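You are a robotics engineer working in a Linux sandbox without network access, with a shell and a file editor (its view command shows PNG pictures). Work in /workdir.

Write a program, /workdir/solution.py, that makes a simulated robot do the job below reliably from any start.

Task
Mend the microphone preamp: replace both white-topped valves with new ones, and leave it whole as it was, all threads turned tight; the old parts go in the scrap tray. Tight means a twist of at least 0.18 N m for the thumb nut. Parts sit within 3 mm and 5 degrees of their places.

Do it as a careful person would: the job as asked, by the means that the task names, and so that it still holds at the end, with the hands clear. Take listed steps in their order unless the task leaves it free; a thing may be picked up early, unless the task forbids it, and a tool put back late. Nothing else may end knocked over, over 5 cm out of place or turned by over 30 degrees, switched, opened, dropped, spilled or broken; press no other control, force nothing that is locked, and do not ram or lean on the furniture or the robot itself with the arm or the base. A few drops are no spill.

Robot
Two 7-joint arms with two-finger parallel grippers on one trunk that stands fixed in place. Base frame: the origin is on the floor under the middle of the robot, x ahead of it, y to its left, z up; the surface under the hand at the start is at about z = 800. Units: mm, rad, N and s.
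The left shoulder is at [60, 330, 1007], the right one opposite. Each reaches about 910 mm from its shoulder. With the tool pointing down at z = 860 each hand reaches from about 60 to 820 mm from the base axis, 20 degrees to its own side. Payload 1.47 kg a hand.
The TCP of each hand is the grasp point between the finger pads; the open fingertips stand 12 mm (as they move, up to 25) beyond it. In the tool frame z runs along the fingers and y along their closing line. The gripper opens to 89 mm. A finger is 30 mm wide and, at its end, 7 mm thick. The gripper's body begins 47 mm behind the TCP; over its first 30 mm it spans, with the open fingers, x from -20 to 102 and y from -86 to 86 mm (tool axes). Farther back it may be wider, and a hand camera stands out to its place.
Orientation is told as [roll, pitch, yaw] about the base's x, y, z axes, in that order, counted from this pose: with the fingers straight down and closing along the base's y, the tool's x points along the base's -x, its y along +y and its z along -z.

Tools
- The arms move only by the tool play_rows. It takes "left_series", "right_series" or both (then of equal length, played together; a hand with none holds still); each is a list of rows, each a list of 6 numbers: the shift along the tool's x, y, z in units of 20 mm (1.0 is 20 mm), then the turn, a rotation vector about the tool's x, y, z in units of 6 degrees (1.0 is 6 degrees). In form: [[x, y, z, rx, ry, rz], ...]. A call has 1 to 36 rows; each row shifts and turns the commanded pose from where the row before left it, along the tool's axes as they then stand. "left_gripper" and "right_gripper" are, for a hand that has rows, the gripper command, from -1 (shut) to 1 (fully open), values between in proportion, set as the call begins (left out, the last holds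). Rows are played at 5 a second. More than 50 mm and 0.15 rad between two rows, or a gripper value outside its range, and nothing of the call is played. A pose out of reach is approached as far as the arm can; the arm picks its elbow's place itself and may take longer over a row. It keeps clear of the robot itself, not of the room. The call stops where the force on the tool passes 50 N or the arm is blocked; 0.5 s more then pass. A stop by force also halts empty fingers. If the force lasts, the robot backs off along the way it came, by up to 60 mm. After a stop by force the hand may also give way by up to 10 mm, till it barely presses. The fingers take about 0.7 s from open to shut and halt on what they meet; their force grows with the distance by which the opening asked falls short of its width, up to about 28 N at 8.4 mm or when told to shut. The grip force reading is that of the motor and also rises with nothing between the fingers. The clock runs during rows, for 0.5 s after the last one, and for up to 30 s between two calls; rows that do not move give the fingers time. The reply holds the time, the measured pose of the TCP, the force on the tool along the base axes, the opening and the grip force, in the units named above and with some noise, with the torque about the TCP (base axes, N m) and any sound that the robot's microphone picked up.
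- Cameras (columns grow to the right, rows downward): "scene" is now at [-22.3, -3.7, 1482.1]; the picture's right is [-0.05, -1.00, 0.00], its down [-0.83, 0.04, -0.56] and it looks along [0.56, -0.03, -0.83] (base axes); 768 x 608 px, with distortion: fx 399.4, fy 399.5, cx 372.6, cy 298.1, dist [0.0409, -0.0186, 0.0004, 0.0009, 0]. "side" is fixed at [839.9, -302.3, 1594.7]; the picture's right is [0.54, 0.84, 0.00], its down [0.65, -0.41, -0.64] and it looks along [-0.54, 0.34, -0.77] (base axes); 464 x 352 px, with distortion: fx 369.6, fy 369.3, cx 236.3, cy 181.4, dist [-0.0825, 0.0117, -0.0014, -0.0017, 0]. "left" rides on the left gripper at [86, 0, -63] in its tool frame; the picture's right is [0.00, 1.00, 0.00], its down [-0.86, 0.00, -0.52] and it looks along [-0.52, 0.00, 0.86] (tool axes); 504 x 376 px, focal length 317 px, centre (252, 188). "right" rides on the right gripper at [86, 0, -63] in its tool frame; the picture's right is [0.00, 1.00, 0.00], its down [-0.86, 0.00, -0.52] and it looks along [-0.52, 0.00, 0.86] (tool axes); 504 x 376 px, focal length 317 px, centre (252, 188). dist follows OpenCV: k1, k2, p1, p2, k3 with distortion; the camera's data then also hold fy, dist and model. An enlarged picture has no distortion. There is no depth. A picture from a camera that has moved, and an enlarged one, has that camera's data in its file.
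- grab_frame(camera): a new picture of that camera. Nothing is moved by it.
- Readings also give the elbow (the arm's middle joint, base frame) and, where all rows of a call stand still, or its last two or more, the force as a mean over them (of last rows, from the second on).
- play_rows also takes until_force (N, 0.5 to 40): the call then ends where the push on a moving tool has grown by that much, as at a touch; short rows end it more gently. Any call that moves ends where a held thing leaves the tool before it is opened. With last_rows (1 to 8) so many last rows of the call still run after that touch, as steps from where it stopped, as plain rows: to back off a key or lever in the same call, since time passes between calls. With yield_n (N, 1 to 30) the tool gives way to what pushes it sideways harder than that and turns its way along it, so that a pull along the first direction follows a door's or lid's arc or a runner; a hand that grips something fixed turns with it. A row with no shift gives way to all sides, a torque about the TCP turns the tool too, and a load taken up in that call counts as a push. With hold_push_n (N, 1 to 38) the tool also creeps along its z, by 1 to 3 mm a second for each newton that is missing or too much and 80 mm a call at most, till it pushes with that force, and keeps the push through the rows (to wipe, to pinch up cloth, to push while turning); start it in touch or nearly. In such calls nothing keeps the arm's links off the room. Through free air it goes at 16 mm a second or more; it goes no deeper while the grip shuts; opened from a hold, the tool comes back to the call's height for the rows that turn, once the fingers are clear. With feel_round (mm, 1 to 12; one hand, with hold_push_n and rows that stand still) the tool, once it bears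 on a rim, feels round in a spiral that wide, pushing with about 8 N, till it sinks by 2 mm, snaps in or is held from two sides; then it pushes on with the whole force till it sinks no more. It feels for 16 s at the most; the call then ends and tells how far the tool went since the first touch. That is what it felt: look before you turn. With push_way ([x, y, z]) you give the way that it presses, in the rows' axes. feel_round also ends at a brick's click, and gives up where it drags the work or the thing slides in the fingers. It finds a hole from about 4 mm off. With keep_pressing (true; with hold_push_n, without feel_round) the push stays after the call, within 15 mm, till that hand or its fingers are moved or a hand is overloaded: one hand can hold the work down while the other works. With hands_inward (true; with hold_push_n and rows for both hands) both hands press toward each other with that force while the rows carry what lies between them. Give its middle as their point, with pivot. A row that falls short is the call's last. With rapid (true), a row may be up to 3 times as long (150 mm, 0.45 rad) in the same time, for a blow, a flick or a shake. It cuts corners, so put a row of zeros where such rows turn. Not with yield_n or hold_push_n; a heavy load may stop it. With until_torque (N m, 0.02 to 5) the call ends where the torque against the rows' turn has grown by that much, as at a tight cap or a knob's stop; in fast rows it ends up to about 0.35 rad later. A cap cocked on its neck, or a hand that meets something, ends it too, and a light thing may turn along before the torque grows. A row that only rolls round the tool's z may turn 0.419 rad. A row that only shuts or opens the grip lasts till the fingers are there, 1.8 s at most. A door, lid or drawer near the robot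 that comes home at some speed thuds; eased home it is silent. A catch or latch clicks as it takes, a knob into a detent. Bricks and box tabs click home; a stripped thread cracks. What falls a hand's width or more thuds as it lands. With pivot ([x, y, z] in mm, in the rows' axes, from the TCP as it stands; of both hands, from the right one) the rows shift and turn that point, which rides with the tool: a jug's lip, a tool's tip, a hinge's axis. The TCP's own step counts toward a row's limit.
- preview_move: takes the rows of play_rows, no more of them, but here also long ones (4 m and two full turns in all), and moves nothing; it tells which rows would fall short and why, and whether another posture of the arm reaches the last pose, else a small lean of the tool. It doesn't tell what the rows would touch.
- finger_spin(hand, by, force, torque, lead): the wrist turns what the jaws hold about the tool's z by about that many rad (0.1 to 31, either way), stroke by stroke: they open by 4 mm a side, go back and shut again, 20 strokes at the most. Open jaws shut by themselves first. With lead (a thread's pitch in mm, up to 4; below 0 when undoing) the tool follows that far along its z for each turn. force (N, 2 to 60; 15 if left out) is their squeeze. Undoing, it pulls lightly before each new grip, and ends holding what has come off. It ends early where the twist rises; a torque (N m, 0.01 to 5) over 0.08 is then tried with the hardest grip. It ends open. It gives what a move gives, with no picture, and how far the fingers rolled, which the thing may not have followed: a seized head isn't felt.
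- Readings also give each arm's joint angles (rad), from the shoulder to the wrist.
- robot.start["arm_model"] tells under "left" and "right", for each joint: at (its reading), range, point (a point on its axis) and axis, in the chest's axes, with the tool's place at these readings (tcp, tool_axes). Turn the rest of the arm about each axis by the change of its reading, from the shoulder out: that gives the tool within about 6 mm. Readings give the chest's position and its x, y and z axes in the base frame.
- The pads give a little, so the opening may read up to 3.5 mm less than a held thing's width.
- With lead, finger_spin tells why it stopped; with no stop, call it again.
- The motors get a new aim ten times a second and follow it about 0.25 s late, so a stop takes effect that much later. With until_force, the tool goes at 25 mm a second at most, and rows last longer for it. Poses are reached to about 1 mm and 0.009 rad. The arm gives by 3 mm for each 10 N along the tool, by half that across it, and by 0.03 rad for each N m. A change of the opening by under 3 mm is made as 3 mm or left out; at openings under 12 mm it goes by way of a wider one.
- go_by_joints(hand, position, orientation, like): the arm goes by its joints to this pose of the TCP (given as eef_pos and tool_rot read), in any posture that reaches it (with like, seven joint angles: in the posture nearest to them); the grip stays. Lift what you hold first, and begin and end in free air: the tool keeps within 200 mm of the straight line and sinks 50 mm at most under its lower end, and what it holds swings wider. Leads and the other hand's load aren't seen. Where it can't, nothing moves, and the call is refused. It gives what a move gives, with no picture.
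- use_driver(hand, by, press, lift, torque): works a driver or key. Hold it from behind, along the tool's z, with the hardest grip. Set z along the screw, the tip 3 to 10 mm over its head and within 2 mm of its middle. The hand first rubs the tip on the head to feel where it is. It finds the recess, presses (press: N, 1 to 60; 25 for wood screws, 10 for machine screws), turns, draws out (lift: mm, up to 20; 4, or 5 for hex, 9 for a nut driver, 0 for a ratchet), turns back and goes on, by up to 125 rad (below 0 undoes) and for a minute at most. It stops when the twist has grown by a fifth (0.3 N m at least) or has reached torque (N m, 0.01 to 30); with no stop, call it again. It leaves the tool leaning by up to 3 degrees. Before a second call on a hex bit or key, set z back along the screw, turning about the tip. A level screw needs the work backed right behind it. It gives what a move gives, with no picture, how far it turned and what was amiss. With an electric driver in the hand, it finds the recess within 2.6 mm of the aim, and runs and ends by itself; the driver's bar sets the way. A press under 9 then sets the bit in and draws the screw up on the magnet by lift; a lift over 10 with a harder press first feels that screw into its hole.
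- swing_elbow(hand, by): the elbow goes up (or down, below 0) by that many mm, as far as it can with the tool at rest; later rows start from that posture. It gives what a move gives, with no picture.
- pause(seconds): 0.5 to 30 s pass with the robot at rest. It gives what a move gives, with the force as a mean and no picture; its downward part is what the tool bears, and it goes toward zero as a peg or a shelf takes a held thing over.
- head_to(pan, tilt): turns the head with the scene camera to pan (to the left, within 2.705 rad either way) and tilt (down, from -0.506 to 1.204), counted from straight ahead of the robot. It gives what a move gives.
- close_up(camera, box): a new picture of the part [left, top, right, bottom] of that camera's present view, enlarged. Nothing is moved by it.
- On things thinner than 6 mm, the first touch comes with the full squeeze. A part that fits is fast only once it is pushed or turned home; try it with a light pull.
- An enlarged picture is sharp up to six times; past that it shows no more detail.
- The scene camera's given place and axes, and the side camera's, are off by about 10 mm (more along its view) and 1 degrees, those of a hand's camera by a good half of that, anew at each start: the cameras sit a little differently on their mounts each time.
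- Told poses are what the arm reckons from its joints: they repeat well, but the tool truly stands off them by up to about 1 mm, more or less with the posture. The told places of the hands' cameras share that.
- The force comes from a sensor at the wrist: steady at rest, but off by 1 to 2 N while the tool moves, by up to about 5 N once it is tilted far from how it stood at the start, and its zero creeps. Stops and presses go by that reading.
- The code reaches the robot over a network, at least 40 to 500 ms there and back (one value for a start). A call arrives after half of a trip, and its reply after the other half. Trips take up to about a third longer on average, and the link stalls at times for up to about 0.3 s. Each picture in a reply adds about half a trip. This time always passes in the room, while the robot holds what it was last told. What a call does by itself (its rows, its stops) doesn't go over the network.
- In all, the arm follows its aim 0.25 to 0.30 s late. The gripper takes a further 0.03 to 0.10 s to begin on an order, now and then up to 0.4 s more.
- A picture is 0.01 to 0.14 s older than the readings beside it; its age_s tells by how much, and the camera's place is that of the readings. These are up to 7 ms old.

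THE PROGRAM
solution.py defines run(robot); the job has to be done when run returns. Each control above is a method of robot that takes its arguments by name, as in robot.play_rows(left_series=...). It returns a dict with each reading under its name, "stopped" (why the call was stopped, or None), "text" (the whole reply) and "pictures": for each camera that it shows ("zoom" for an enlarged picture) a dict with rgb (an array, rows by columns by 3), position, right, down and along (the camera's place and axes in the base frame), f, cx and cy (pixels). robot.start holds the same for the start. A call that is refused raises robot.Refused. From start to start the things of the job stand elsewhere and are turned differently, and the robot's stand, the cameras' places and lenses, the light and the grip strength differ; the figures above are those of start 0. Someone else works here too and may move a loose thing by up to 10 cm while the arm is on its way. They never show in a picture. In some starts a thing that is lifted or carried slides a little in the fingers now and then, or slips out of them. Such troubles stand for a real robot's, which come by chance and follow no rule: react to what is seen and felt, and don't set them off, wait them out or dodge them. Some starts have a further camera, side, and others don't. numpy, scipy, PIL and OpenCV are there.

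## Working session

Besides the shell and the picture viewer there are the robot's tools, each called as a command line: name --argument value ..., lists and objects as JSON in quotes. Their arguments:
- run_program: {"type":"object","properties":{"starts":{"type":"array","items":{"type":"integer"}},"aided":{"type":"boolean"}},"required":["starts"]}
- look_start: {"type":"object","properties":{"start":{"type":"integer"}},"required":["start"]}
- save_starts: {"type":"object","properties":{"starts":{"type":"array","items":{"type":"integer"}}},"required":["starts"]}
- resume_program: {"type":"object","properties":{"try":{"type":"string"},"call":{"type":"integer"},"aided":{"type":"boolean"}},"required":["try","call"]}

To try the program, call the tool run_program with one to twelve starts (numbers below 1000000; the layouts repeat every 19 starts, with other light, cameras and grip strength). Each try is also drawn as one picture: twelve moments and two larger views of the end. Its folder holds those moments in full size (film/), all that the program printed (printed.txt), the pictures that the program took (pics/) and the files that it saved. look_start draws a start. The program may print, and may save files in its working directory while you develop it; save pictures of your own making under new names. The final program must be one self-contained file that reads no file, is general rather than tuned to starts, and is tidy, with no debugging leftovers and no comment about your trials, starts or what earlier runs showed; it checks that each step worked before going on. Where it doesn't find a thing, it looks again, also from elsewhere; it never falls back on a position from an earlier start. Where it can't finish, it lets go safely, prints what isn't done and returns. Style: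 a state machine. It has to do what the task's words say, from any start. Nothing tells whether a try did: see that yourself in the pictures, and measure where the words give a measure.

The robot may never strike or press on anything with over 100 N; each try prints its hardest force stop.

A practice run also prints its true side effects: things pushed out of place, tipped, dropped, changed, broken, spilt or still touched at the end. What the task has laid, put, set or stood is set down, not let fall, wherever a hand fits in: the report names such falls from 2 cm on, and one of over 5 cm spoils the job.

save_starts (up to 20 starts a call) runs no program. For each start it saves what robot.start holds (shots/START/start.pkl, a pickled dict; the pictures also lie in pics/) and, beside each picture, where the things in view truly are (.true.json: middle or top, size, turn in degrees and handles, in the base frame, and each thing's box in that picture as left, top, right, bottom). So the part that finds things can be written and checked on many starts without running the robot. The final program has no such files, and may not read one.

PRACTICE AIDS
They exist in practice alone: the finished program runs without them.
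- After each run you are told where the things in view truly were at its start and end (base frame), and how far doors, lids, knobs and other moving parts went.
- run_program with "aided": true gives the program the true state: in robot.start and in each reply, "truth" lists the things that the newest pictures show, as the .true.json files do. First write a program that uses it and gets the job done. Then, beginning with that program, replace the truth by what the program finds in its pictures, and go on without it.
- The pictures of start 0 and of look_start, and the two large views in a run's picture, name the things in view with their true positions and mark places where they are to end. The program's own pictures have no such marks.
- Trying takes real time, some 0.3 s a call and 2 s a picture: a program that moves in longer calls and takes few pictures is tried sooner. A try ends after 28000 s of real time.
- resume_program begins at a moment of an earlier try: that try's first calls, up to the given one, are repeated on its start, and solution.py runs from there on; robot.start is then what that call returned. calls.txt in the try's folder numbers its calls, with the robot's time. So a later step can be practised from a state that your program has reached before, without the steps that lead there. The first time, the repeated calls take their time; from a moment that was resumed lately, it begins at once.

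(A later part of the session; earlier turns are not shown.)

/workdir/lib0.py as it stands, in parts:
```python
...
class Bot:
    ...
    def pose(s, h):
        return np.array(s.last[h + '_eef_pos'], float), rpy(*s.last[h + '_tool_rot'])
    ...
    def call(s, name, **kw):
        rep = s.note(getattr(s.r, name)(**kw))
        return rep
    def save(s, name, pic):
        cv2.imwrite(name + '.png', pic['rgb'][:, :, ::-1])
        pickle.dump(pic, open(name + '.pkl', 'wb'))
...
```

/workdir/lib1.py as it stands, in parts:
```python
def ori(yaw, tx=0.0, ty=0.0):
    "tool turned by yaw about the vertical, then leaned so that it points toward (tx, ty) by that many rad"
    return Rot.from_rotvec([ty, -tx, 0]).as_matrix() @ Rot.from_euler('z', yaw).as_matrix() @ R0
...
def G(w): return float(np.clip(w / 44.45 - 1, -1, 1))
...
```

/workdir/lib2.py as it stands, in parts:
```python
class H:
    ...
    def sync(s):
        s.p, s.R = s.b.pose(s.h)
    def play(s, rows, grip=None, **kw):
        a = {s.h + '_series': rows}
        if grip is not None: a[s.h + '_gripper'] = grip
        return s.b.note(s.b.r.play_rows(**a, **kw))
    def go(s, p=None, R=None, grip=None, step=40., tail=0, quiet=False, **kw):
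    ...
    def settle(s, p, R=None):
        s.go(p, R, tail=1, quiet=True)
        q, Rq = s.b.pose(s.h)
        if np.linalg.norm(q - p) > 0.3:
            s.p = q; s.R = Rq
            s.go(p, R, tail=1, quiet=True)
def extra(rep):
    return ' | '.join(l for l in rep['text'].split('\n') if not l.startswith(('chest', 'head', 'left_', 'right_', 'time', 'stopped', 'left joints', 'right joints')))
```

```bash
cd /workdir; cut -c1-420 runs/007_start0/printed.txt | grep -v -E "^(chest|head|right_)"
```

```text
left t=306.4 want [456. -44. 990.] err [0.  0.7 1.2] rerr [-0.29  0.11 -0.11] F [0.3, -0.3, 0.1] w 34.1 
left t=308.2 want [456. -44. 910.] err [-0.3 -0.3  0.9] rerr [-0.29  0.11 -0.11] F [0.2, -0.4, 0.4] w 34.1 
left t=312.1 want [456. -44. 910.] err [-0.1  0.3  0.4] rerr [ 0.23 -0.4  -0.11] F [0.1, -0.1, 0.7] w 21.6 
    pull 313.2 [455.9, -43.7, 910.4] [0.002, -0.007, -0.002] F [1.0, -1.2, -4.6] T [0.04, -0.05, 0.01] [([456.0, -44.0, 884.0], 0)] None 
    pull 314.5 [456.1, -43.7, 912.1] [0.002, -0.007, -0.002] F [0.4, -0.9, -7.0] T [0.04, -0.03, 0.01] [([456.0, -44.0, 886.0], 0)] None 
    pull 316.5 [455.7, -43.5, 916.6] [0.0, -0.009, -0.002] F [0.7, -1.0, 2.6] T [0.0, -0.03, 0.0] [([456.0, -44.0, 890.0], 0)] None heard: pop
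    pull 318.5 [455.5, -43.1, 917.6] [0.004, -0.007, -0.002] F [0.3, -0.3, 0.4] T [0.07, 0.02, 0.01] [([455.0, -43.0, 891.0], 0)] None 
    pull 319.7 [455.9, -43.4, 920.3] [0.002, -0.007, -0.002] F [0.0, -0.2, 0.1] T [0.05, -0.01, 0.01] [([456.0, -43.0, 894.0], 0)] None 
    pull 320.9 [456.0, -43.1, 921.9] [0.002, -0.007, -0.002] F [0.2, -0.4, -0.1] T [0.07, 0.01, 0.01] [([456.0, -43.0, 896.0], 0)] None 
    pull 322.1 [456.0, -43.2, 923.9] [0.002, -0.007, -0.002] F [0.2, -0.3, -0.1] T [0.07, 0.0, 0.01] [([455.0, -43.0, 898.0], 0)] None 
OFFSET 0 0 15 3
    above 325.3 [456.3, -43.6, 920.8] [-0.005, 0.002, 0.007] F [0.2, -0.3, 0.0] T [0.06, 0.0, 0.01] [([456.0, -44.0, 895.0], 1)] None 
    feel 336.8 [460.7, -42.4, 911.1] [-0.016, 0.0, 0.004] F [0.0, -0.3, 0.7] T [0.03, -0.01, 0.02] [([460.0, -43.0, 885.0], 8)] stopped in row 4 (left hand): it sank and bears again, or is held from two sides; the commanded pose is now the measured one the left tool went since the first touch: [3.9, 2.1, -5.4]
time: 336.8
left_eef_pos: [460.7, -42.4, 911.1]
left_tool_rot: [-0.016, 0.0, 0.004]
left_force: [0.0, -0.3, 0.7]
left_mean force: [-0.51, -0.54, 8.11]
left_wrist_torque: [0.03, -0.01, 0.02]
left_gripper_width: 21.6
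left_grasp_force: 27.8
left_joint angles: [0.271, 0.34, 0.532, 1.824, -0.188, 1.018, -2.264]
left_elbow: [188.0, 267.1, 1267.9]
left joints allow a turn about the tool's z of: [1.222, -5.585]
the left tool went since the first touch: [3.9, 2.1, -5.4]
stopped in row 4 (left hand): it sank and bears again, or is held from two sides; the commanded pose is now the measured one
['stopped', 'text', 'time', 'left_eef_pos', 'left_tool_rot', 'left_force', 'left_mean force', 'left_wrist_torque', 'left_gripper_width', 'left_grasp_force', 'left_joint angles', 'left_elbow', 'right_eef_pos', 'right_tool_rot', 'right_force', 'right_mean force', 'right_wrist_torque', 'right_gripper_width', 'right_grasp_force', 'right_joint angles', 'right_elbow', "left joints allow a turn about the tool's z of", 'the 
    pause 337.9 [460.8, -42.4, 911.1] [-0.016, 0.0, 0.004] F [0.0, -0.3, 0.4] T [0.04, -0.01, 0.02] [([460.0, -43.0, 885.0], 8)] None 
    pull 339.1 [460.7, -42.3, 911.1] [-0.016, 0.0, 0.004] F [0.8, -1.2, -4.6] T [0.01, -0.05, 0.02] [([460.0, -43.0, 885.0], 8)] None 
    pull 340.3 [461.0, -42.3, 912.6] [-0.016, -0.002, 0.004] F [0.9, -1.0, -7.5] T [0.04, -0.08, 0.01] [([460.0, -43.0, 887.0], 8)] None 
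    pull 341.5 [461.0, -42.1, 917.4] [-0.014, 0.0, 0.004] F [0.4, 0.0, 0.5] T [0.05, 0.01, 0.0] [([460.0, -43.0, 891.0], 8)] None 
    pull 342.7 [461.0, -42.5, 919.3] [-0.016, 0.0, 0.004] F [0.3, -0.3, -0.1] T [0.06, 0.02, 0.01] [([460.0, -43.0, 893.0], 8)] None 
    pull 343.9 [460.7, -42.4, 921.3] [-0.016, 0.0, 0.004] F [0.3, -0.2, -0.2] T [0.04, 0.03, 0.01] [([459.0, -43.0, 895.0], 8)] None 
    pull 345.1 [460.6, -42.2, 923.2] [-0.016, 0.0, 0.004] F [0.3, -0.2, -0.1] T [0.04, 0.02, 0.0] [([459.0, -43.0, 897.0], 8)] None 
    pull 346.3 [460.6, -42.3, 925.1] [-0.016, 0.0, 0.004] F [0.3, -0.1, -0.1] T [0.03, 0.04, 0.0] [([459.0, -43.0, 899.0], 8)] None 
OFFSET 1 1 15 3
    above 349.5 [456.5, -43.3, 921.8] [0.002, -0.002, 0.004] F [0.1, -0.3, 0.0] T [0.06, 0.0, 0.01] [([456.0, -44.0, 896.0], 8)] None 
    feel 366.9 [459.9, -43.8, 912.4] [0.008, -0.002, -0.016] F [2.1, 1.9, 7.9] T [0.15, -0.03, 0.04] [([459.0, -44.0, 887.0], 7)] None the left tool went since the first touch: [1.9, 0.0, -3.6]
    pause 368.0 [459.8, -43.8, 912.4] [0.007, -0.002, -0.016] F [2.1, 2.1, 7.8] T [0.13, -0.03, 0.02] [([459.0, -44.0, 887.0], 7)] None 
    pull 369.2 [459.4, -43.7, 912.3] [0.009, -0.011, 0.003] F [3.2, 1.4, 5.1] T [0.12, -0.1, -0.01] [([459.0, -44.0, 887.0], 6)] None 
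    pull 370.4 [459.3, -43.6, 912.4] [0.009, -0.011, 0.003] F [4.4, 0.3, 1.7] T [0.07, -0.19, 0.0] [([459.0, -44.0, 887.0], 6)] None 
    pull 371.6 [459.3, -43.6, 913.7] [0.007, -0.005, 0.007] F [5.1, -0.7, -0.4] T [0.0, -0.27, 0.0] [([459.0, -44.0, 889.0], 6)] None 
    pull 372.9 [457.1, -44.3, 916.1] [0.009, 0.004, 0.005] F [2.5, 0.4, 1.1] T [0.04, -0.03, 0.01] [([456.0, -44.0, 891.0], 6)] None 
    pull 374.1 [456.9, -44.3, 917.2] [0.009, 0.007, 0.003] F [0.4, -0.1, -0.1] T [0.03, 0.04, 0.0] [([456.0, -44.0, 892.0], 6)] None 
    pull 375.3 [456.9, -44.2, 919.4] [0.009, 0.007, 0.003] F [0.4, -0.1, 0.0] T [0.03, 0.04, 0.0] [([456.0, -44.0, 894.0], 6)] None 
    pull 376.5 [457.0, -44.1, 921.5] [0.009, 0.007, 0.003] F [0.4, 0.0, 0.1] T [0.01, 0.04, 0.0] [([456.0, -44.0, 896.0], 6)] None 
OFFSET -2 0 20 3
    above 379.7 [453.9, -43.6, 920.7] [0.0, -0.002, -0.005] F [0.5, 0.1, 0.0] T [0.0, 0.05, 0.0] [([453.0, -44.0, 895.0], 6)] None 
    feel 385.9 [458.4, -43.5, 909.7] [-0.002, -0.011, -0.005] F [0.5, -0.2, 0.5] T [-0.04, 0.05, 0.0] [([458.0, -44.0, 885.0], 5)] stopped in row 4 (left hand): it sank and bears again, or is held from two sides; the commanded pose is now the measured one the left tool went since the first touch: [3.9, 0.6, -6.4] | heard: snap
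    pause 386.9 [458.4, -43.5, 909.7] [-0.002, -0.011, -0.005] F [0.3, 0.0, 0.5] T [-0.03, 0.04, 0.01] [([458.0, -44.0, 885.0], 5)] None 
    pull 388.1 [458.4, -43.5, 909.7] [-0.002, -0.011, -0.005] F [1.1, -0.8, -4.6] T [-0.07, 0.01, 0.0] [([458.0, -44.0, 885.0], 5)] None 
    pull 389.3 [458.8, -43.8, 911.4] [-0.002, -0.012, -0.005] F [1.0, -0.6, -7.0] T [-0.05, 0.03, 0.01] [([458.0, -44.0, 886.0], 5)] None 
    pull 391.3 [458.6, -43.5, 916.0] [-0.002, -0.012, -0.005] F [0.9, -0.3, 1.6] T [0.01, 0.06, 0.01] [([458.0, -44.0, 891.0], 5)] None heard: pop
    pull 392.5 [458.4, -43.6, 916.7] [-0.002, -0.011, -0.005] F [0.6, -0.1, 0.3] T [0.02, 0.06, 0.01] [([458.0, -44.0, 892.0], 5)] None 
    pull 393.7 [458.2, -43.2, 918.9] [-0.002, -0.011, -0.005] F [0.5, 0.1, 0.0] T [0.01, 0.05, 0.01] [([458.0, -44.0, 894.0], 5)] None 
    pull 394.9 [458.3, -43.1, 921.0] [-0.002, -0.011, -0.005] F [0.5, -0.1, -0.1] T [0.03, 0.05, 0.01] [([458.0, -43.0, 896.0], 5)] None 
    pull 396.2 [458.3, -43.2, 922.9] [-0.002, -0.011, -0.005] F [0.7, 0.2, -0.1] T [-0.02, 0.08, 0.0] [([458.0, -43.0, 898.0], 5)] None 
OFFSET 0 2.5 20 4
    above 400.2 [455.6, -41.8, 921.2] [-0.002, -0.002, 0.003] F [0.5, 0.0, 0.2] T [0.01, 0.06, 0.0] [([455.0, -42.0, 896.0], 5)] None 
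    feel 406.1 [458.8, -43.7, 909.4] [0.007, -0.007, 0.004] F [0.2, 0.0, 1.6] T [0.01, 0.03, 0.0] [([458.0, -44.0, 885.0], 5)] stopped in row 4 (left hand): it sank and bears again, or is held from two sides; the commanded pose is now the measured one the left tool went since the first touch: [2.1, -1.5, -6.0] | heard: snap
    pause 407.2 [458.8, -43.7, 909.4] [0.007, -0.007, 0.004] F [0.4, -0.1, 0.5] T [0.01, 0.05, 0.0] [([458.0, -44.0, 885.0], 5)] None 
    pull 408.4 [458.8, -43.7, 909.4] [0.007, -0.007, 0.005] F [1.0, -1.1, -4.5] T [-0.01, 0.01, 0.01] [([458.0, -44.0, 885.0], 5)] None 
    pull 409.6 [458.9, -43.8, 911.1] [0.007, -0.007, 0.005] F [0.8, -0.8, -6.9] T [-0.02, -0.01, 0.01] [([458.0, -44.0, 886.0], 5)] None 
    pull 411.6 [458.4, -44.0, 915.5] [0.007, -0.009, 0.005] F [0.9, -0.1, 1.8] T [0.02, 0.0, 0.01] [([458.0, -44.0, 891.0], 5)] None heard: pop
    pull 412.8 [458.3, -44.0, 916.5] [0.007, -0.005, 0.006] F [0.2, 0.1, 0.3] T [0.0, 0.03, 0.0] [([458.0, -44.0, 892.0], 5)] None 
    pull 414.0 [458.2, -44.1, 918.8] [0.007, -0.007, 0.005] F [0.4, -0.1, -0.1] T [0.03, 0.03, 0.01] [([458.0, -44.0, 894.0], 5)] None 
    pull 415.2 [458.2, -44.0, 920.5] [0.007, -0.007, 0.005] F [0.4, 0.0, -0.1] T [0.02, 0.04, 0.01] [([458.0, -44.0, 896.0], 5)] None 
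    pull 416.4 [458.2, -43.7, 922.5] [0.007, -0.007, 0.005] F [0.5, -0.2, -0.1] T [0.04, 0.05, 0.01] [([458.0, -44.0, 898.0], 5)] None 
OFFSET 2 -2 20 4
    above 420.4 [458.0, -46.3, 921.7] [-0.002, 0.003, -0.004] F [0.5, -0.1, 0.0] T [0.01, 0.06, 0.02] [([457.0, -47.0, 897.0], 6)] None 
    feel 436.0 [455.4, -43.5, 908.0] [0.0, -0.002, -0.024] F [0.9, -0.2, 0.3] T [0.05, 0.05, 0.0] [([456.0, -44.0, 884.0], 0)] stopped in row 4 (left hand): it sank and bears again, or is held from two sides; the commanded pose is now the measured one the left tool went since the first touch: [-3.4, 3.2, -7.8] | heard: snap
    pause 437.0 [455.4, -43.5, 908.0] [0.0, -0.002, -0.024] F [0.4, -0.1, 0.4] T [0.05, 0.05, 0.0] [([456.0, -44.0, 884.0], 0)] None 
    pull 438.3 [455.4, -43.5, 908.0] [0.0, -0.002, -0.024] F [1.3, -1.1, -4.6] T [0.01, 0.02, 0.01] [([456.0, -44.0, 884.0], 0)] None 
    pull 439.5 [455.3, -43.6, 909.7] [0.0, -0.002, -0.024] F [0.6, -0.5, -6.9] T [0.0, 0.01, 0.01] [([456.0, -44.0, 886.0], 0)] None 
    pull 440.8 [455.7, -44.1, 915.1] [-0.002, -0.004, -0.024] F [0.3, -0.3, 2.0] T [-0.02, 0.01, 0.01] [([456.0, -44.0, 891.0], 0)] None heard: pop
    pull 442.0 [455.4, -43.4, 915.7] [0.0, -0.002, -0.024] F [0.3, 0.1, 0.4] T [0.01, 0.06, 0.01] [([456.0, -44.0, 892.0], 0)] None 
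    pull 443.2 [455.3, -43.5, 918.2] [0.0, -0.002, -0.024] F [0.4, 0.0, 0.0] T [0.0, 0.04, 0.01] [([456.0, -44.0, 894.0], 0)] None 
    pull 444.4 [455.3, -43.6, 919.9] [0.0, -0.002, -0.024] F [0.4, -0.1, 0.0] T [0.01, 0.05, 0.01] [([456.0, -44.0, 896.0], 0)] None 
    pull 445.6 [455.0, -43.1, 922.2] [0.0, -0.002, -0.024] F [0.3, 0.0, 0.1] T [0.01, 0.03, 0.01] [([456.0, -44.0, 898.0], 0)] None 
```

```bash
cd /workdir; cat > ex7.py <<'E'
def run(robot):
    b = Bot(robot)
    h = 'left'; A = H(b, h)
    R = ori(0)
    S = np.array([456., -44, 0])
    A.go(S + [0, 0, 990], R, grip=G(34))
    A.go(S + [0, 0, 910], R, step=15)
    A.settle(S + [0, 0, 910], R)
    A.go(grip=-1, tail=3)
    def rd(tag, rep):
        w = [t for t in rep['truth'] if 'white' in t['name'] and t['centre'][0] > 420]
        print('   ', tag, rep['time'], rep[h + '_eef_pos'], rep[h + '_tool_rot'], 'F', rep[h + '_force'], 'T', rep[h + '_wrist_torque'], [(t['centre'], t['tilt']) for t in w], (rep['stopped'] or '')[:30], extra(rep))
    def pull():
        rd('pulled', A.go(A.p * [1, 1, 0] + [0, 0, 924], step=3, tail=1, quiet=True))
    pull()
    def circle(r, turns, n=6):
        pts = [np.zeros(2)] + [r * np.array([np.cos(2 * np.pi * k / n), np.sin(2 * np.pi * k / n)]) for k in range(turns * n)] + [np.zeros(2)]
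        return [[float(d[0] / 20), float(d[1] / 20), 0, 0, 0, 0] for d in np.diff(pts, axis=0)]
    for dx, dy, r, f in [(0.8, 0, 0.8, 4), (0, 1.3, 0.8, 4), (-1.3, 0, 1.2, 4), (0, -1.5, 1.2, 3), (1.8, 0, 1.5, 2), (0, 2.5, 1.5, 2)]:
        print('OFFSET', dx, dy, r, f)
        A.settle(S + [dx, dy + 0.4, 920], R)
        rd('above', b.last)
        rd('touch', A.go(A.p - [0, 0, 10], step=0.5, until_force=2, quiet=True))
        rd('wiggle', A.play(circle(r, 2), hold_push_n=f))
        rd('wiggle', A.play(circle(r, 2), hold_push_n=f))
        if b.pose(h)[0][2] < 915.7:
            rd('push', A.play([[0] * 6] * 10, hold_push_n=18, yield_n=1))
            rd('push', A.play([[0] * 6] * 5, hold_push_n=22, yield_n=1))
        rd('pause', b.call('pause', seconds=0.5))
        A.sync()
        pull(); A.sync()
    print('TILT')
    A.settle(S + [0, 0.4, 920], R)
    rd('touch', A.go(A.p - [0, 0, 10], step=0.5, until_force=2, quiet=True))
    rd('wiggle', A.play(circle(1, 2), hold_push_n=4))
    rd('push', A.play([[0] * 6] * 10, hold_push_n=18, yield_n=1))
    A.sync()
    for k in range(4):
        rd('side', A.go(A.p + [1.5, 0, 0], tail=1, quiet=True))
    rd('open', A.go(grip=G(30), tail=4, quiet=True))
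    rd('pause', b.call('pause', seconds=2))
    rd('shut', A.go(grip=-1, tail=3, quiet=True))
    for k in range(4):
        rd('back', A.go(A.p - [1.5, 0, 0], tail=1, quiet=True))
    rd('open', A.go(grip=G(30), tail=4, quiet=True))
E
cat lib0.py lib1.py lib2.py ex7.py > solution.py
```

```text
(no output)
```

resume_program --try "004_start0" --call 50 --aided true

```text
start 0: the program ran to its end; ended at 420 s after 63 calls; force stops 0; side effects: preamp guard is still touched; picture: runs/008_start0/film.png
truly, at the start (base frame, mm): microphone preamp middle [387.0, -68.0, 869.0], turned -180.0 degrees; valve guard middle [387.0, -44.0, 889.0], turned -180.0 degrees; silver-topped valve middle [485.0, 115.0, 811.0], turned 18.0 degrees; silver-topped valve middle [414.0, -44.0, 884.0], turned -180.0 degrees; silver-topped valve middle [657.0, 7.0, 811.0], turned -14.0 degrees; silver-topped valve middle [318.0, -44.0, 884.0], turned -180.0 degrees; thumb nut middle [387.0, -44.0, 934.0], turned -180.0 degrees; white-topped valve middle [456.0, -44.0, 884.0], turned -180.0 degrees; white-topped valve middle [360.0, -44.0, 884.0], turned -180.0 degrees; scrap tray top [355.0, 70.0, 803.0], turned 180.0 degrees; soldering iron middle [352.0, -302.0, 841.0], turned -90.0 degrees; scrap tray middle [355.0, 70.0, 815.0], turned 180.0 degrees; circuit board middle [510.0, -220.0, 850.0], turned 180.0 degrees; soldering iron cord middle [297.0, -270.0, 809.0]; soldering iron rest middle [350.0, -300.0, 825.0], turned -90.0 degrees; circuit board holder middle [510.0, -220.0, 823.0], turned 180.0 degrees
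truly, at the end (base frame, mm): microphone preamp middle [387.0, -68.0, 869.0], turned -180.0 degrees; valve guard middle [387.0, -300.0, 1062.0], turned -180.0 degrees; silver-topped valve middle [485.0, 115.0, 811.0], turned 18.0 degrees; silver-topped valve middle [414.0, -44.0, 884.0], turned -180.0 degrees; silver-topped valve middle [657.0, 7.0, 811.0], turned -14.0 degrees; silver-topped valve middle [318.0, -44.0, 884.0], turned -180.0 degrees; thumb nut middle [560.0, 80.0, 807.0], turned 138.0 degrees; white-topped valve middle [456.0, -44.0, 884.0], turned -180.0 degrees; white-topped valve middle [360.0, -44.0, 884.0], turned -180.0 degrees; scrap tray top [355.0, 70.0, 803.0], turned 180.0 degrees; valve holder middle [595.0, -30.0, 808.0], turned 178.0 degrees; scrap tray middle [355.0, 70.0, 815.0], turned 180.0 degrees; circuit board middle [510.0, -220.0, 850.0], turned 180.0 degrees; circuit board holder middle [510.0, -220.0, 823.0], turned 180.0 degrees; soldering iron middle [352.0, -302.0, 841.0], turned -90.0 degrees; soldering iron rest middle [350.0, -300.0, 825.0], turned -90.0 degrees
truly, parts that move: tip temperature knob turns from 0 (shut) to 270 (open) degrees: 0 at the start, 0 to 0 on the way, 0 at the end; soldering station power switch turns from 0 (shut) to 48 (open) degrees: -0 at the start, -0 to -0 on the way, -0 at the end
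, -41.4, 917.5] [0.002, 0.002, -0.001] F [0.3, -0.4, 1.1] T [-0.01, 0.06, 0.01] [([455.0, -42.0, 891.0], 1)]  
    wiggle 390.1 [456.1, -41.4, 917.3] [0.002, 0.002, 0.0] F [0.5, -0.3, 0.6] T [0.0, 0.03, 0.01] [([455.0, -42.0, 891.0], 1)]  
    pause 391.1 [456.2, -41.4, 917.4] [0.002, 0.002, 0.0] F [0.2, -0.1, 0.6] T [0.03, 0.06, 0.0] [([456.0, -42.0, 891.0], 1)]  
    pulled 392.5 [456.0, -41.1, 923.8] [0.002, 0.002, 0.0] F [0.5, 0.0, 0.0] T [0.0, 0.05, 0.01] [([455.0, -41.0, 898.0], 1)]  
TILT
    touch 397.2 [456.1, -44.5, 917.0] [0.002, 0.002, 0.0] F [0.8, -0.2, 1.0] T [0.0, 0.07, 0.0] [([455.0, -45.0, 891.0], 1)] stopped in row 10 (left hand): 
    wiggle 400.4 [456.0, -44.4, 915.8] [0.0, -0.004, 0.0] F [1.2, 0.6, 4.1] T [0.06, 0.01, 0.01] [([456.0, -44.0, 890.0], 0)]  
    push 403.0 [456.0, -43.4, 910.1] [-0.004, -0.011, -0.002] F [0.6, -0.2, 17.2] T [0.15, -0.01, 0.01] [([456.0, -44.0, 884.0], 0)]  heard: snap
    side 404.1 [456.1, -43.4, 910.1] [-0.004, -0.009, -0.002] F [-2.3, 0.6, 16.7] T [0.11, -0.01, 0.05] [([456.0, -44.0, 884.0], 0)]  
    side 405.1 [456.2, -43.5, 910.1] [-0.003, -0.005, -0.003] F [-4.2, 1.6, 17.6] T [0.12, 0.04, 0.04] [([456.0, -44.0, 884.0], 0)]  
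    side 406.1 [456.7, -43.6, 910.4] [-0.002, 0.0, -0.005] F [-7.8, 3.6, 21.1] T [0.19, 0.23, 0.04] [([456.0, -44.0, 884.0], 1)]  
    side 407.1 [456.9, -43.7, 910.4] [0.0, 0.003, -0.005] F [-9.6, 4.4, 21.9] T [0.23, 0.33, 0.03] [([456.0, -44.0, 884.0], 1)]  
    open 409.7 [456.9, -43.7, 910.4] [0.0, 0.003, -0.005] F [0.4, -0.1, 0.2] T [0.03, 0.05, 0.01] [([456.0, -44.0, 884.0], 1)]  
    pause 412.3 [456.9, -43.7, 910.4] [0.0, 0.003, -0.005] F [0.3, -0.1, 0.2] T [0.03, 0.04, 0.02] [([456.0, -44.0, 884.0], 1)]  
    shut 413.9 [456.9, -43.7, 910.4] [0.0, 0.003, -0.005] F [0.4, -0.2, 0.2] T [0.02, 0.05, 0.02] [([456.0, -44.0, 884.0], 1)]  
    back 414.9 [456.7, -43.9, 910.4] [0.003, 0.0, -0.003] F [-6.5, 2.5, 17.9] T [0.08, 0.27, -0.03] [([456.0, -44.0, 884.0], 1)]  
    back 415.9 [456.6, -43.9, 910.4] [0.002, -0.001, -0.002] F [-5.4, 2.8, 19.1] T [0.1, 0.26, 0.0] [([456.0, -44.0, 884.0], 1)]  
    back 416.9 [456.5, -43.8, 910.3] [0.002, -0.005, 0.0] F [-3.9, 2.1, 18.2] T [0.04, 0.18, 0.0] [([456.0, -44.0, 884.0], 0)]  
    back 417.9 [456.2, -43.6, 910.3] [-0.002, -0.01, 0.002] F [-0.5, 0.8, 16.3] T [-0.06, 0.06, 0.0] [([456.0, -44.0, 884.0], 0)]  
    open 420.3 [456.2, -43.6, 910.3] [-0.003, -0.01, 0.0] F [0.4, 0.0, 0.2] T [0.0, 0.04, 0.02] [([456.0, -44.0, 884.0], 0)]
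```

```bash
cd /workdir; cut -c1-260 runs/008_start0/printed.txt | grep -v -E "^(chest|head|right_)" | head -64
```

```text
left t=306.4 want [456. -44. 990.] err [0.  0.7 1.2] rerr [-0.29  0.11 -0.11] F [0.3, -0.3, 0.1] w 34.1 
left t=308.2 want [456. -44. 910.] err [-0.3 -0.3  0.9] rerr [-0.29  0.11 -0.11] F [0.2, -0.4, 0.4] w 34.1 
left t=312.1 want [456. -44. 910.] err [-0.1  0.3  0.4] rerr [ 0.23 -0.4  -0.11] F [0.1, -0.1, 0.7] w 21.6 
    pulled 313.9 [455.6, -43.6, 924.0] [0.002, -0.007, -0.002] F [0.2, -0.4, -0.1] T [0.06, 0.0, 0.0] [([455.0, -44.0, 898.0], 0)]  heard: pop
OFFSET 0.8 0 0.8 4
    above 315.9 [456.9, -43.7, 919.4] [-0.005, 0.002, -0.002] F [-0.1, -0.4, -0.1] T [0.08, -0.03, 0.01] [([456.0, -44.0, 893.0], 1)]  
    touch 318.3 [457.2, -43.8, 917.1] [-0.005, 0.002, -0.002] F [0.2, -0.4, 0.7] T [0.06, -0.02, 0.02] [([457.0, -44.0, 891.0], 1)] stopped in row 9 (left hand):  
    wiggle 321.5 [457.2, -43.4, 915.9] [-0.007, -0.002, 0.0] F [0.9, 0.2, 3.7] T [0.07, -0.04, 0.01] [([457.0, -44.0, 890.0], 0)]  
    wiggle 324.7 [457.3, -43.5, 915.9] [-0.005, 0.0, -0.002] F [0.2, 0.3, 3.6] T [0.09, 0.02, 0.01] [([457.0, -44.0, 890.0], 0)]  
    pause 325.8 [457.3, -43.5, 915.9] [-0.005, 0.002, -0.002] F [-0.2, 0.5, 4.0] T [0.09, 0.02, 0.01] [([457.0, -44.0, 890.0], 0)]  
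    pulled 327.2 [456.8, -43.5, 922.4] [-0.005, 0.002, -0.002] F [0.2, -0.3, -0.1] T [0.06, 0.01, 0.0] [([456.0, -44.0, 896.0], 1)]  
OFFSET 0 1.3 0.8 4
    above 329.2 [455.9, -42.3, 919.0] [0.003, 0.002, -0.002] F [0.2, -0.4, 0.0] T [0.07, 0.01, 0.01] [([455.0, -43.0, 893.0], 1)]  
    touch 331.6 [456.2, -41.5, 917.2] [0.003, 0.002, -0.002] F [0.3, -0.4, 0.6] T [0.03, 0.0, 0.02] [([456.0, -42.0, 891.0], 1)] stopped in row 9 (left hand):  
    wiggle 334.8 [456.7, -42.8, 915.9] [-0.002, -0.004, -0.002] F [-0.8, 0.0, 5.0] T [0.06, 0.09, 0.02] [([456.0, -43.0, 890.0], 0)]  
    wiggle 338.0 [456.6, -42.8, 915.9] [-0.003, -0.006, -0.002] F [0.6, -0.6, 3.2] T [0.01, -0.03, 0.0] [([456.0, -43.0, 890.0], 0)]  
    pause 339.1 [456.6, -42.8, 915.9] [-0.003, -0.006, -0.002] F [0.7, -0.5, 3.2] T [0.0, -0.01, 0.01] [([456.0, -43.0, 890.0], 0)]  
    pulled 340.5 [456.6, -41.3, 921.1] [-0.003, -0.006, -0.002] F [0.3, -0.4, -0.2] T [0.06, 0.02, 0.01] [([456.0, -42.0, 895.0], 0)]  
OFFSET -1.3 0 1.2 4
    above 341.5 [454.5, -43.7, 919.9] [-0.003, 0.003, -0.002] F [0.3, -0.3, 0.0] T [0.05, 0.02, 0.0] [([454.0, -44.0, 894.0], 1)]  
    touch 344.0 [454.7, -43.8, 917.4] [-0.003, 0.003, -0.002] F [0.4, -0.4, 0.8] T [0.06, 0.0, 0.02] [([454.0, -44.0, 891.0], 1)] stopped in row 10 (left hand): 
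    wiggle 347.2 [455.3, -44.4, 916.2] [0.002, -0.002, 0.0] F [2.3, 0.1, 3.5] T [0.04, -0.06, 0.01] [([455.0, -45.0, 890.0], 0)]  
    wiggle 350.4 [455.5, -44.3, 916.1] [0.002, -0.002, 0.0] F [2.4, 0.1, 3.1] T [0.05, -0.08, 0.0] [([455.0, -44.0, 890.0], 0)]  
    pause 351.5 [455.5, -44.3, 916.1] [0.002, 0.0, 0.0] F [2.1, 0.2, 3.5] T [0.08, -0.06, 0.0] [([455.0, -44.0, 890.0], 0)]  
    pulled 352.9 [455.0, -43.9, 921.8] [0.001, 0.007, 0.0] F [0.2, -0.3, -0.1] T [0.05, 0.01, 0.01] [([454.0, -44.0, 896.0], 1)]  
OFFSET 0 -1.5 1.2 3
    above 355.1 [455.6, -45.5, 920.4] [0.002, -0.001, 0.0] F [0.3, -0.2, 0.0] T [0.03, 0.03, 0.01] [([455.0, -45.0, 894.0], 0)]  
    touch 357.6 [455.6, -45.0, 917.2] [0.002, -0.001, 0.0] F [0.4, -0.3, 0.7] T [0.0, 0.0, 0.01] [([455.0, -45.0, 891.0], 0)] stopped in row 10 (left hand): 
    wiggle 360.8 [456.2, -44.6, 916.2] [0.003, -0.001, 0.0] F [0.5, 0.3, 3.1] T [0.07, 0.01, 0.0] [([456.0, -45.0, 890.0], 0)]  
    wiggle 364.0 [455.2, -44.8, 916.6] [0.002, -0.001, 0.0] F [1.2, -0.1, 1.6] T [0.02, -0.03, 0.0] [([455.0, -45.0, 890.0], 0)]  
    pause 365.1 [455.2, -44.8, 916.6] [0.003, -0.001, 0.0] F [0.7, 0.2, 1.7] T [0.06, 0.01, 0.01] [([455.0, -45.0, 890.0], 0)]  
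    pulled 366.5 [456.3, -45.0, 923.4] [0.002, -0.001, 0.0] F [0.2, -0.3, 0.0] T [0.05, 0.02, 0.01] [([456.0, -45.0, 897.0], 0)]  
OFFSET 1.8 0 1.5 2
    above 368.5 [458.4, -43.7, 919.7] [0.002, -0.002, 0.0] F [0.3, -0.1, 0.0] T [0.02, 0.03, 0.01] [([458.0, -44.0, 893.0], 0)]  
    touch 371.1 [458.3, -43.9, 917.2] [0.002, -0.002, 0.0] F [0.4, -0.4, 0.7] T [0.03, 0.01, 0.01] [([458.0, -44.0, 891.0], 0)] stopped in row 10 (left hand): 
    wiggle 374.3 [457.7, -43.5, 917.3] [0.002, -0.002, 0.0] F [0.5, -0.7, 1.0] T [0.01, 0.05, 0.01] [([457.0, -44.0, 891.0], 0)]  
    wiggle 377.5 [457.5, -43.5, 917.3] [0.002, 0.0, 0.0] F [0.0, -0.4, 1.0] T [-0.01, 0.04, 0.01] [([457.0, -44.0, 891.0], 1)]  
    pause 378.6 [457.9, -43.4, 917.4] [0.002, 0.0, 0.0] F [-0.1, 0.0, 1.0] T [0.01, 0.06, 0.01] [([457.0, -43.0, 891.0], 1)]  
    pulled 380.0 [458.2, -43.3, 923.3] [0.002, -0.002, 0.0] F [0.4, -0.1, 0.0] T [0.03, 0.05, 0.01] [([458.0, -43.0, 897.0], 1)]  
OFFSET 0 2.5 1.5 2
    above 381.0 [456.0, -41.2, 919.8] [0.002, -0.002, 0.0] F [0.4, 0.1, 0.2] T [-0.01, 0.04, 0.0] [([456.0, -41.0, 894.0], 1)]  
    touch 383.7 [455.9, -41.3, 917.3] [0.002, -0.002, 0.0] F [0.7, -0.2, 0.9] T [0.01, 0.03, 0.0] [([455.0, -41.0, 891.0], 1)] stopped in row 10 (left hand): 
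    wiggle 386.9 [455.4, -41.4, 917.5] [0.002, 0.002, -0.001] F [0.3, -0.4, 1.1] T [-0.01, 0.06, 0.01] [([455.0, -42.0, 891.0], 1)]  
    wiggle 390.1 [456.1, -41.4, 917.3] [0.002, 0.002, 0.0] F [0.5, -0.3, 0.6] T [0.0, 0.03, 0.01] [([455.0, -42.0, 891.0], 1)]  
    pause 391.1 [456.2, -41.4, 917.4] [0.002, 0.002, 0.0] F [0.2, -0.1, 0.6] T [0.03, 0.06, 0.0] [([456.0, -42.0, 891.0], 1)]  
    pulled 392.5 [456.0, -41.1, 923.8] [0.002, 0.002, 0.0] F [0.5, 0.0, 0.0] T [0.0, 0.05, 0.01] [([455.0, -41.0, 898.0], 1)]  
TILT
    touch 397.2 [456.1, -44.5, 917.0] [0.002, 0.002, 0.0] F [0.8, -0.2, 1.0] T [0.0, 0.07, 0.0] [([455.0, -45.0, 891.0], 1)] stopped in row 10 (left hand): 
    wiggle 400.4 [456.0, -44.4, 915.8] [0.0, -0.004, 0.0] F [1.2, 0.6, 4.1] T [0.06, 0.01, 0.01] [([456.0, -44.0, 890.0], 0)]  
    push 403.0 [456.0, -43.4, 910.1] [-0.004, -0.011, -0.002] F [0.6, -0.2, 17.2] T [0.15, -0.01, 0.01] [([456.0, -44.0, 884.0], 0)]  heard: snap
    side 404.1 [456.1, -43.4, 910.1] [-0.004, -0.009, -0.002] F [-2.3, 0.6, 16.7] T [0.11, -0.01, 0.05] [([456.0, -44.0, 884.0], 0)]  
    side 405.1 [456.2, -43.5, 910.1] [-0.003, -0.005, -0.003] F [-4.2, 1.6, 17.6] T [0.12, 0.04, 0.04] [([456.0, -44.0, 884.0], 0)]  
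    side 406.1 [456.7, -43.6, 910.4] [-0.002, 0.0, -0.005] F [-7.8, 3.6, 21.1] T [0.19, 0.23, 0.04] [([456.0, -44.0, 884.0], 1)]  
    side 407.1 [456.9, -43.7, 910.4] [0.0, 0.003, -0.005] F [-9.6, 4.4, 21.9] T [0.23, 0.33, 0.03] [([456.0, -44.0, 884.0], 1)]  
    open 409.7 [456.9, -43.7, 910.4] [0.0, 0.003, -0.005] F [0.4, -0.1, 0.2] T [0.03, 0.05, 0.01] [([456.0, -44.0, 884.0], 1)]  
    pause 412.3 [456.9, -43.7, 910.4] [0.0, 0.003, -0.005] F [0.3, -0.1, 0.2] T [0.03, 0.04, 0.02] [([456.0, -44.0, 884.0], 1)]  
    shut 413.9 [456.9, -43.7, 910.4] [0.0, 0.003, -0.005] F [0.4, -0.2, 0.2] T [0.02, 0.05, 0.02] [([456.0, -44.0, 884.0], 1)]  
    back 414.9 [456.7, -43.9, 910.4] [0.003, 0.0, -0.003] F [-6.5, 2.5, 17.9] T [0.08, 0.27, -0.03] [([456.0, -44.0, 884.0], 1)]  
    back 415.9 [456.6, -43.9, 910.4] [0.002, -0.001, -0.002] F [-5.4, 2.8, 19.1] T [0.1, 0.26, 0.0] [([456.0, -44.0, 884.0], 1)]  
    back 416.9 [456.5, -43.8, 910.3] [0.002, -0.005, 0.0] F [-3.9, 2.1, 18.2] T [0.04, 0.18, 0.0] [([456.0, -44.0, 884.0], 0)]  
    back 417.9 [456.2, -43.6, 910.3] [-0.002, -0.01, 0.002] F [-0.5, 0.8, 16.3] T [-0.06, 0.06, 0.0] [([456.0, -44.0, 884.0], 0)]  
    open 420.3 [456.2, -43.6, 910.3] [-0.003, -0.01, 0.0] F [0.4, 0.0, 0.2] T [0.0, 0.04, 0.02] [([456.0, -44.0, 884.0], 0)]  
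```

save_starts --starts '[19,20,21,22,23,24,25,26,27,28,29,30,31,32,33,34,35,36,37,38]'

```text
shots/19: start.pkl, pics/000_scene.true.json, pics/000_right.true.json, pics/000_left.true.json, pics/000_side.true.json
shots/20: start.pkl, pics/000_scene.true.json, pics/000_right.true.json, pics/000_left.true.json, pics/000_side.true.json
shots/21: start.pkl, pics/000_scene.true.json, pics/000_right.true.json, pics/000_left.true.json, pics/000_side.true.json
shots/22: start.pkl, pics/000_scene.true.json, pics/000_right.true.json, pics/000_left.true.json, pics/000_side.true.json
shots/23: start.pkl, pics/000_scene.true.json, pics/000_right.true.json, pics/000_left.true.json, pics/000_side.true.json
shots/24: start.pkl, pics/000_scene.true.json, pics/000_right.true.json, pics/000_left.true.json, pics/000_side.true.json
shots/25: start.pkl, pics/000_scene.true.json, pics/000_right.true.json, pics/000_left.true.json, pics/000_side.true.json
shots/26: start.pkl, pics/000_scene.true.json, pics/000_right.true.json, pics/000_left.true.json, pics/000_side.true.json
shots/27: start.pkl, pics/000_scene.true.json, pics/000_right.true.json, pics/000_left.true.json, pics/000_side.true.json
shots/28: start.pkl, pics/000_scene.true.json, pics/000_right.true.json, pics/000_left.true.json, pics/000_side.true.json
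shots/29: start.pkl, pics/000_scene.true.json, pics/000_right.true.json, pics/000_left.true.json, pics/000_side.true.json
shots/30: start.pkl, pics/000_scene.true.json, pics/000_right.true.json, pics/000_left.true.json, pics/000_side.true.json
shots/31: start.pkl, pics/000_scene.true.json, pics/000_right.true.json, pics/000_left.true.json, pics/000_side.true.json
shots/32: start.pkl, pics/000_scene.true.json, pics/000_right.true.json, pics/000_left.true.json, pics/000_side.true.json
shots/33: start.pkl, pics/000_scene.true.json, pics/000_right.true.json, pics/000_left.true.json, pics/000_side.true.json
shots/34: start.pkl, pics/000_scene.true.json, pics/000_right.true.json, pics/000_left.true.json, pics/000_side.true.json
shots/35: start.pkl, pics/000_scene.true.json, pics/000_right.true.json, pics/000_left.true.json, pics/000_side.true.json
shots/36: start.pkl, pics/000_scene.true.json, pics/000_right.true.json, pics/000_left.true.json, pics/000_side.true.json
shots/37: start.pkl, pics/000_scene.true.json, pics/000_right.true.json, pics/000_left.true.json, pics/000_side.true.json
shots/38: start.pkl, pics/000_scene.true.json, pics/000_right.true.json, pics/000_left.true.json, pics/000_side.true.json
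```

```bash
cd /workdir; python3 -c "
from PIL import Image
import pickle, json, numpy as np
im=Image.new('RGB',(260*8,260*5))
for s in range(39):
    d=pickle.load(open(f'shots/{s}/start.pkl','rb'))
    t=[t for t in json.load(open(f'shots/{s}/pics/000_scene.true.json'))['things'] if t['name']=='thumb nut'][0]
    b=t['box']; u,v=(b[0]+b[2])//2,(b[1]+b[3])//2
    im.paste(Image.fromarray(d['pictures']['scene']['rgb']).crop((u-110,v-80,u+90,v+120)).resize((260,260),Image.BICUBIC),((s%8)*260,(s//8)*260))
    print(s,list(d['pictures']),t['centre'],d['pictures']['scene']['f'],d['pictures']['left']['f'],d['pictures']['right']['f'],d['pictures']['left']['cx'],d['pictures']['left']['rgb'].shape, d['pictures']['scene']['position'])
im.save('v/a.png')
" | awk 'NR%3==0'
```

```text
2 ['scene', 'right', 'left', 'side'] [538.0, -4.0, 934.0] 402.1 317.0 317.0 252.0 (376, 504, 3) [ -17.5    9.3 1488.3]
5 ['scene', 'right', 'left', 'side'] [374.0, 61.0, 934.0] 365.5 317.0 317.0 252.0 (376, 504, 3) [ -24.2    8.8 1480.5]
8 ['scene', 'right', 'left', 'side'] [446.0, -38.0, 934.0] 331.5 317.0 317.0 252.0 (376, 504, 3) [ -19.2   -3.8 1485.7]
11 ['scene', 'right', 'left', 'side'] [532.0, 14.0, 934.0] 385.8 317.0 317.0 252.0 (376, 504, 3) [ -15.3    9.1 1491.2]
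14 ['scene', 'right', 'left', 'side'] [453.0, 22.0, 934.0] 349.5 317.0 317.0 252.0 (376, 504, 3) [ -19.9   11.5 1485.7]
17 ['scene', 'right', 'left', 'side'] [401.0, 12.0, 934.0] 372.1 317.0 317.0 252.0 (376, 504, 3) [ -22.6   -3.4 1481.8]
20 ['scene', 'right', 'left', 'side'] [515.0, -94.0, 934.0] 338.5 317.0 317.0 252.0 (376, 504, 3) [ -15.6   -9.9 1491. ]
23 ['scene', 'right', 'left', 'side'] [409.0, -34.0, 934.0] 367.2 317.0 317.0 252.0 (376, 504, 3) [ -21.9    3.2 1482.7]
26 ['scene', 'right', 'left', 'side'] [515.0, -94.0, 934.0] 347.0 317.0 317.0 252.0 (376, 504, 3) [ -28.2  -22.4 1479.4]
29 ['scene', 'right', 'left', 'side'] [496.0, -93.0, 934.0] 332.0 317.0 317.0 252.0 (376, 504, 3) [ -19.7   -4.3 1485.2]
32 ['scene', 'right', 'left', 'side'] [515.0, -44.0, 934.0] 376.8 317.0 317.0 252.0 (376, 504, 3) [ -17.2    7.1 1488.5]
35 ['scene', 'right', 'left', 'side'] [565.0, -94.0, 934.0] 385.4 317.0 317.0 252.0 (376, 504, 3) [ -12.5   -7.2 1495. ]
38 ['scene', 'right', 'left', 'side'] [387.0, -44.0, 934.0] 320.8 317.0 317.0 252.0 (376, 504, 3) [ -23.9  -12.1 1481.4]
```

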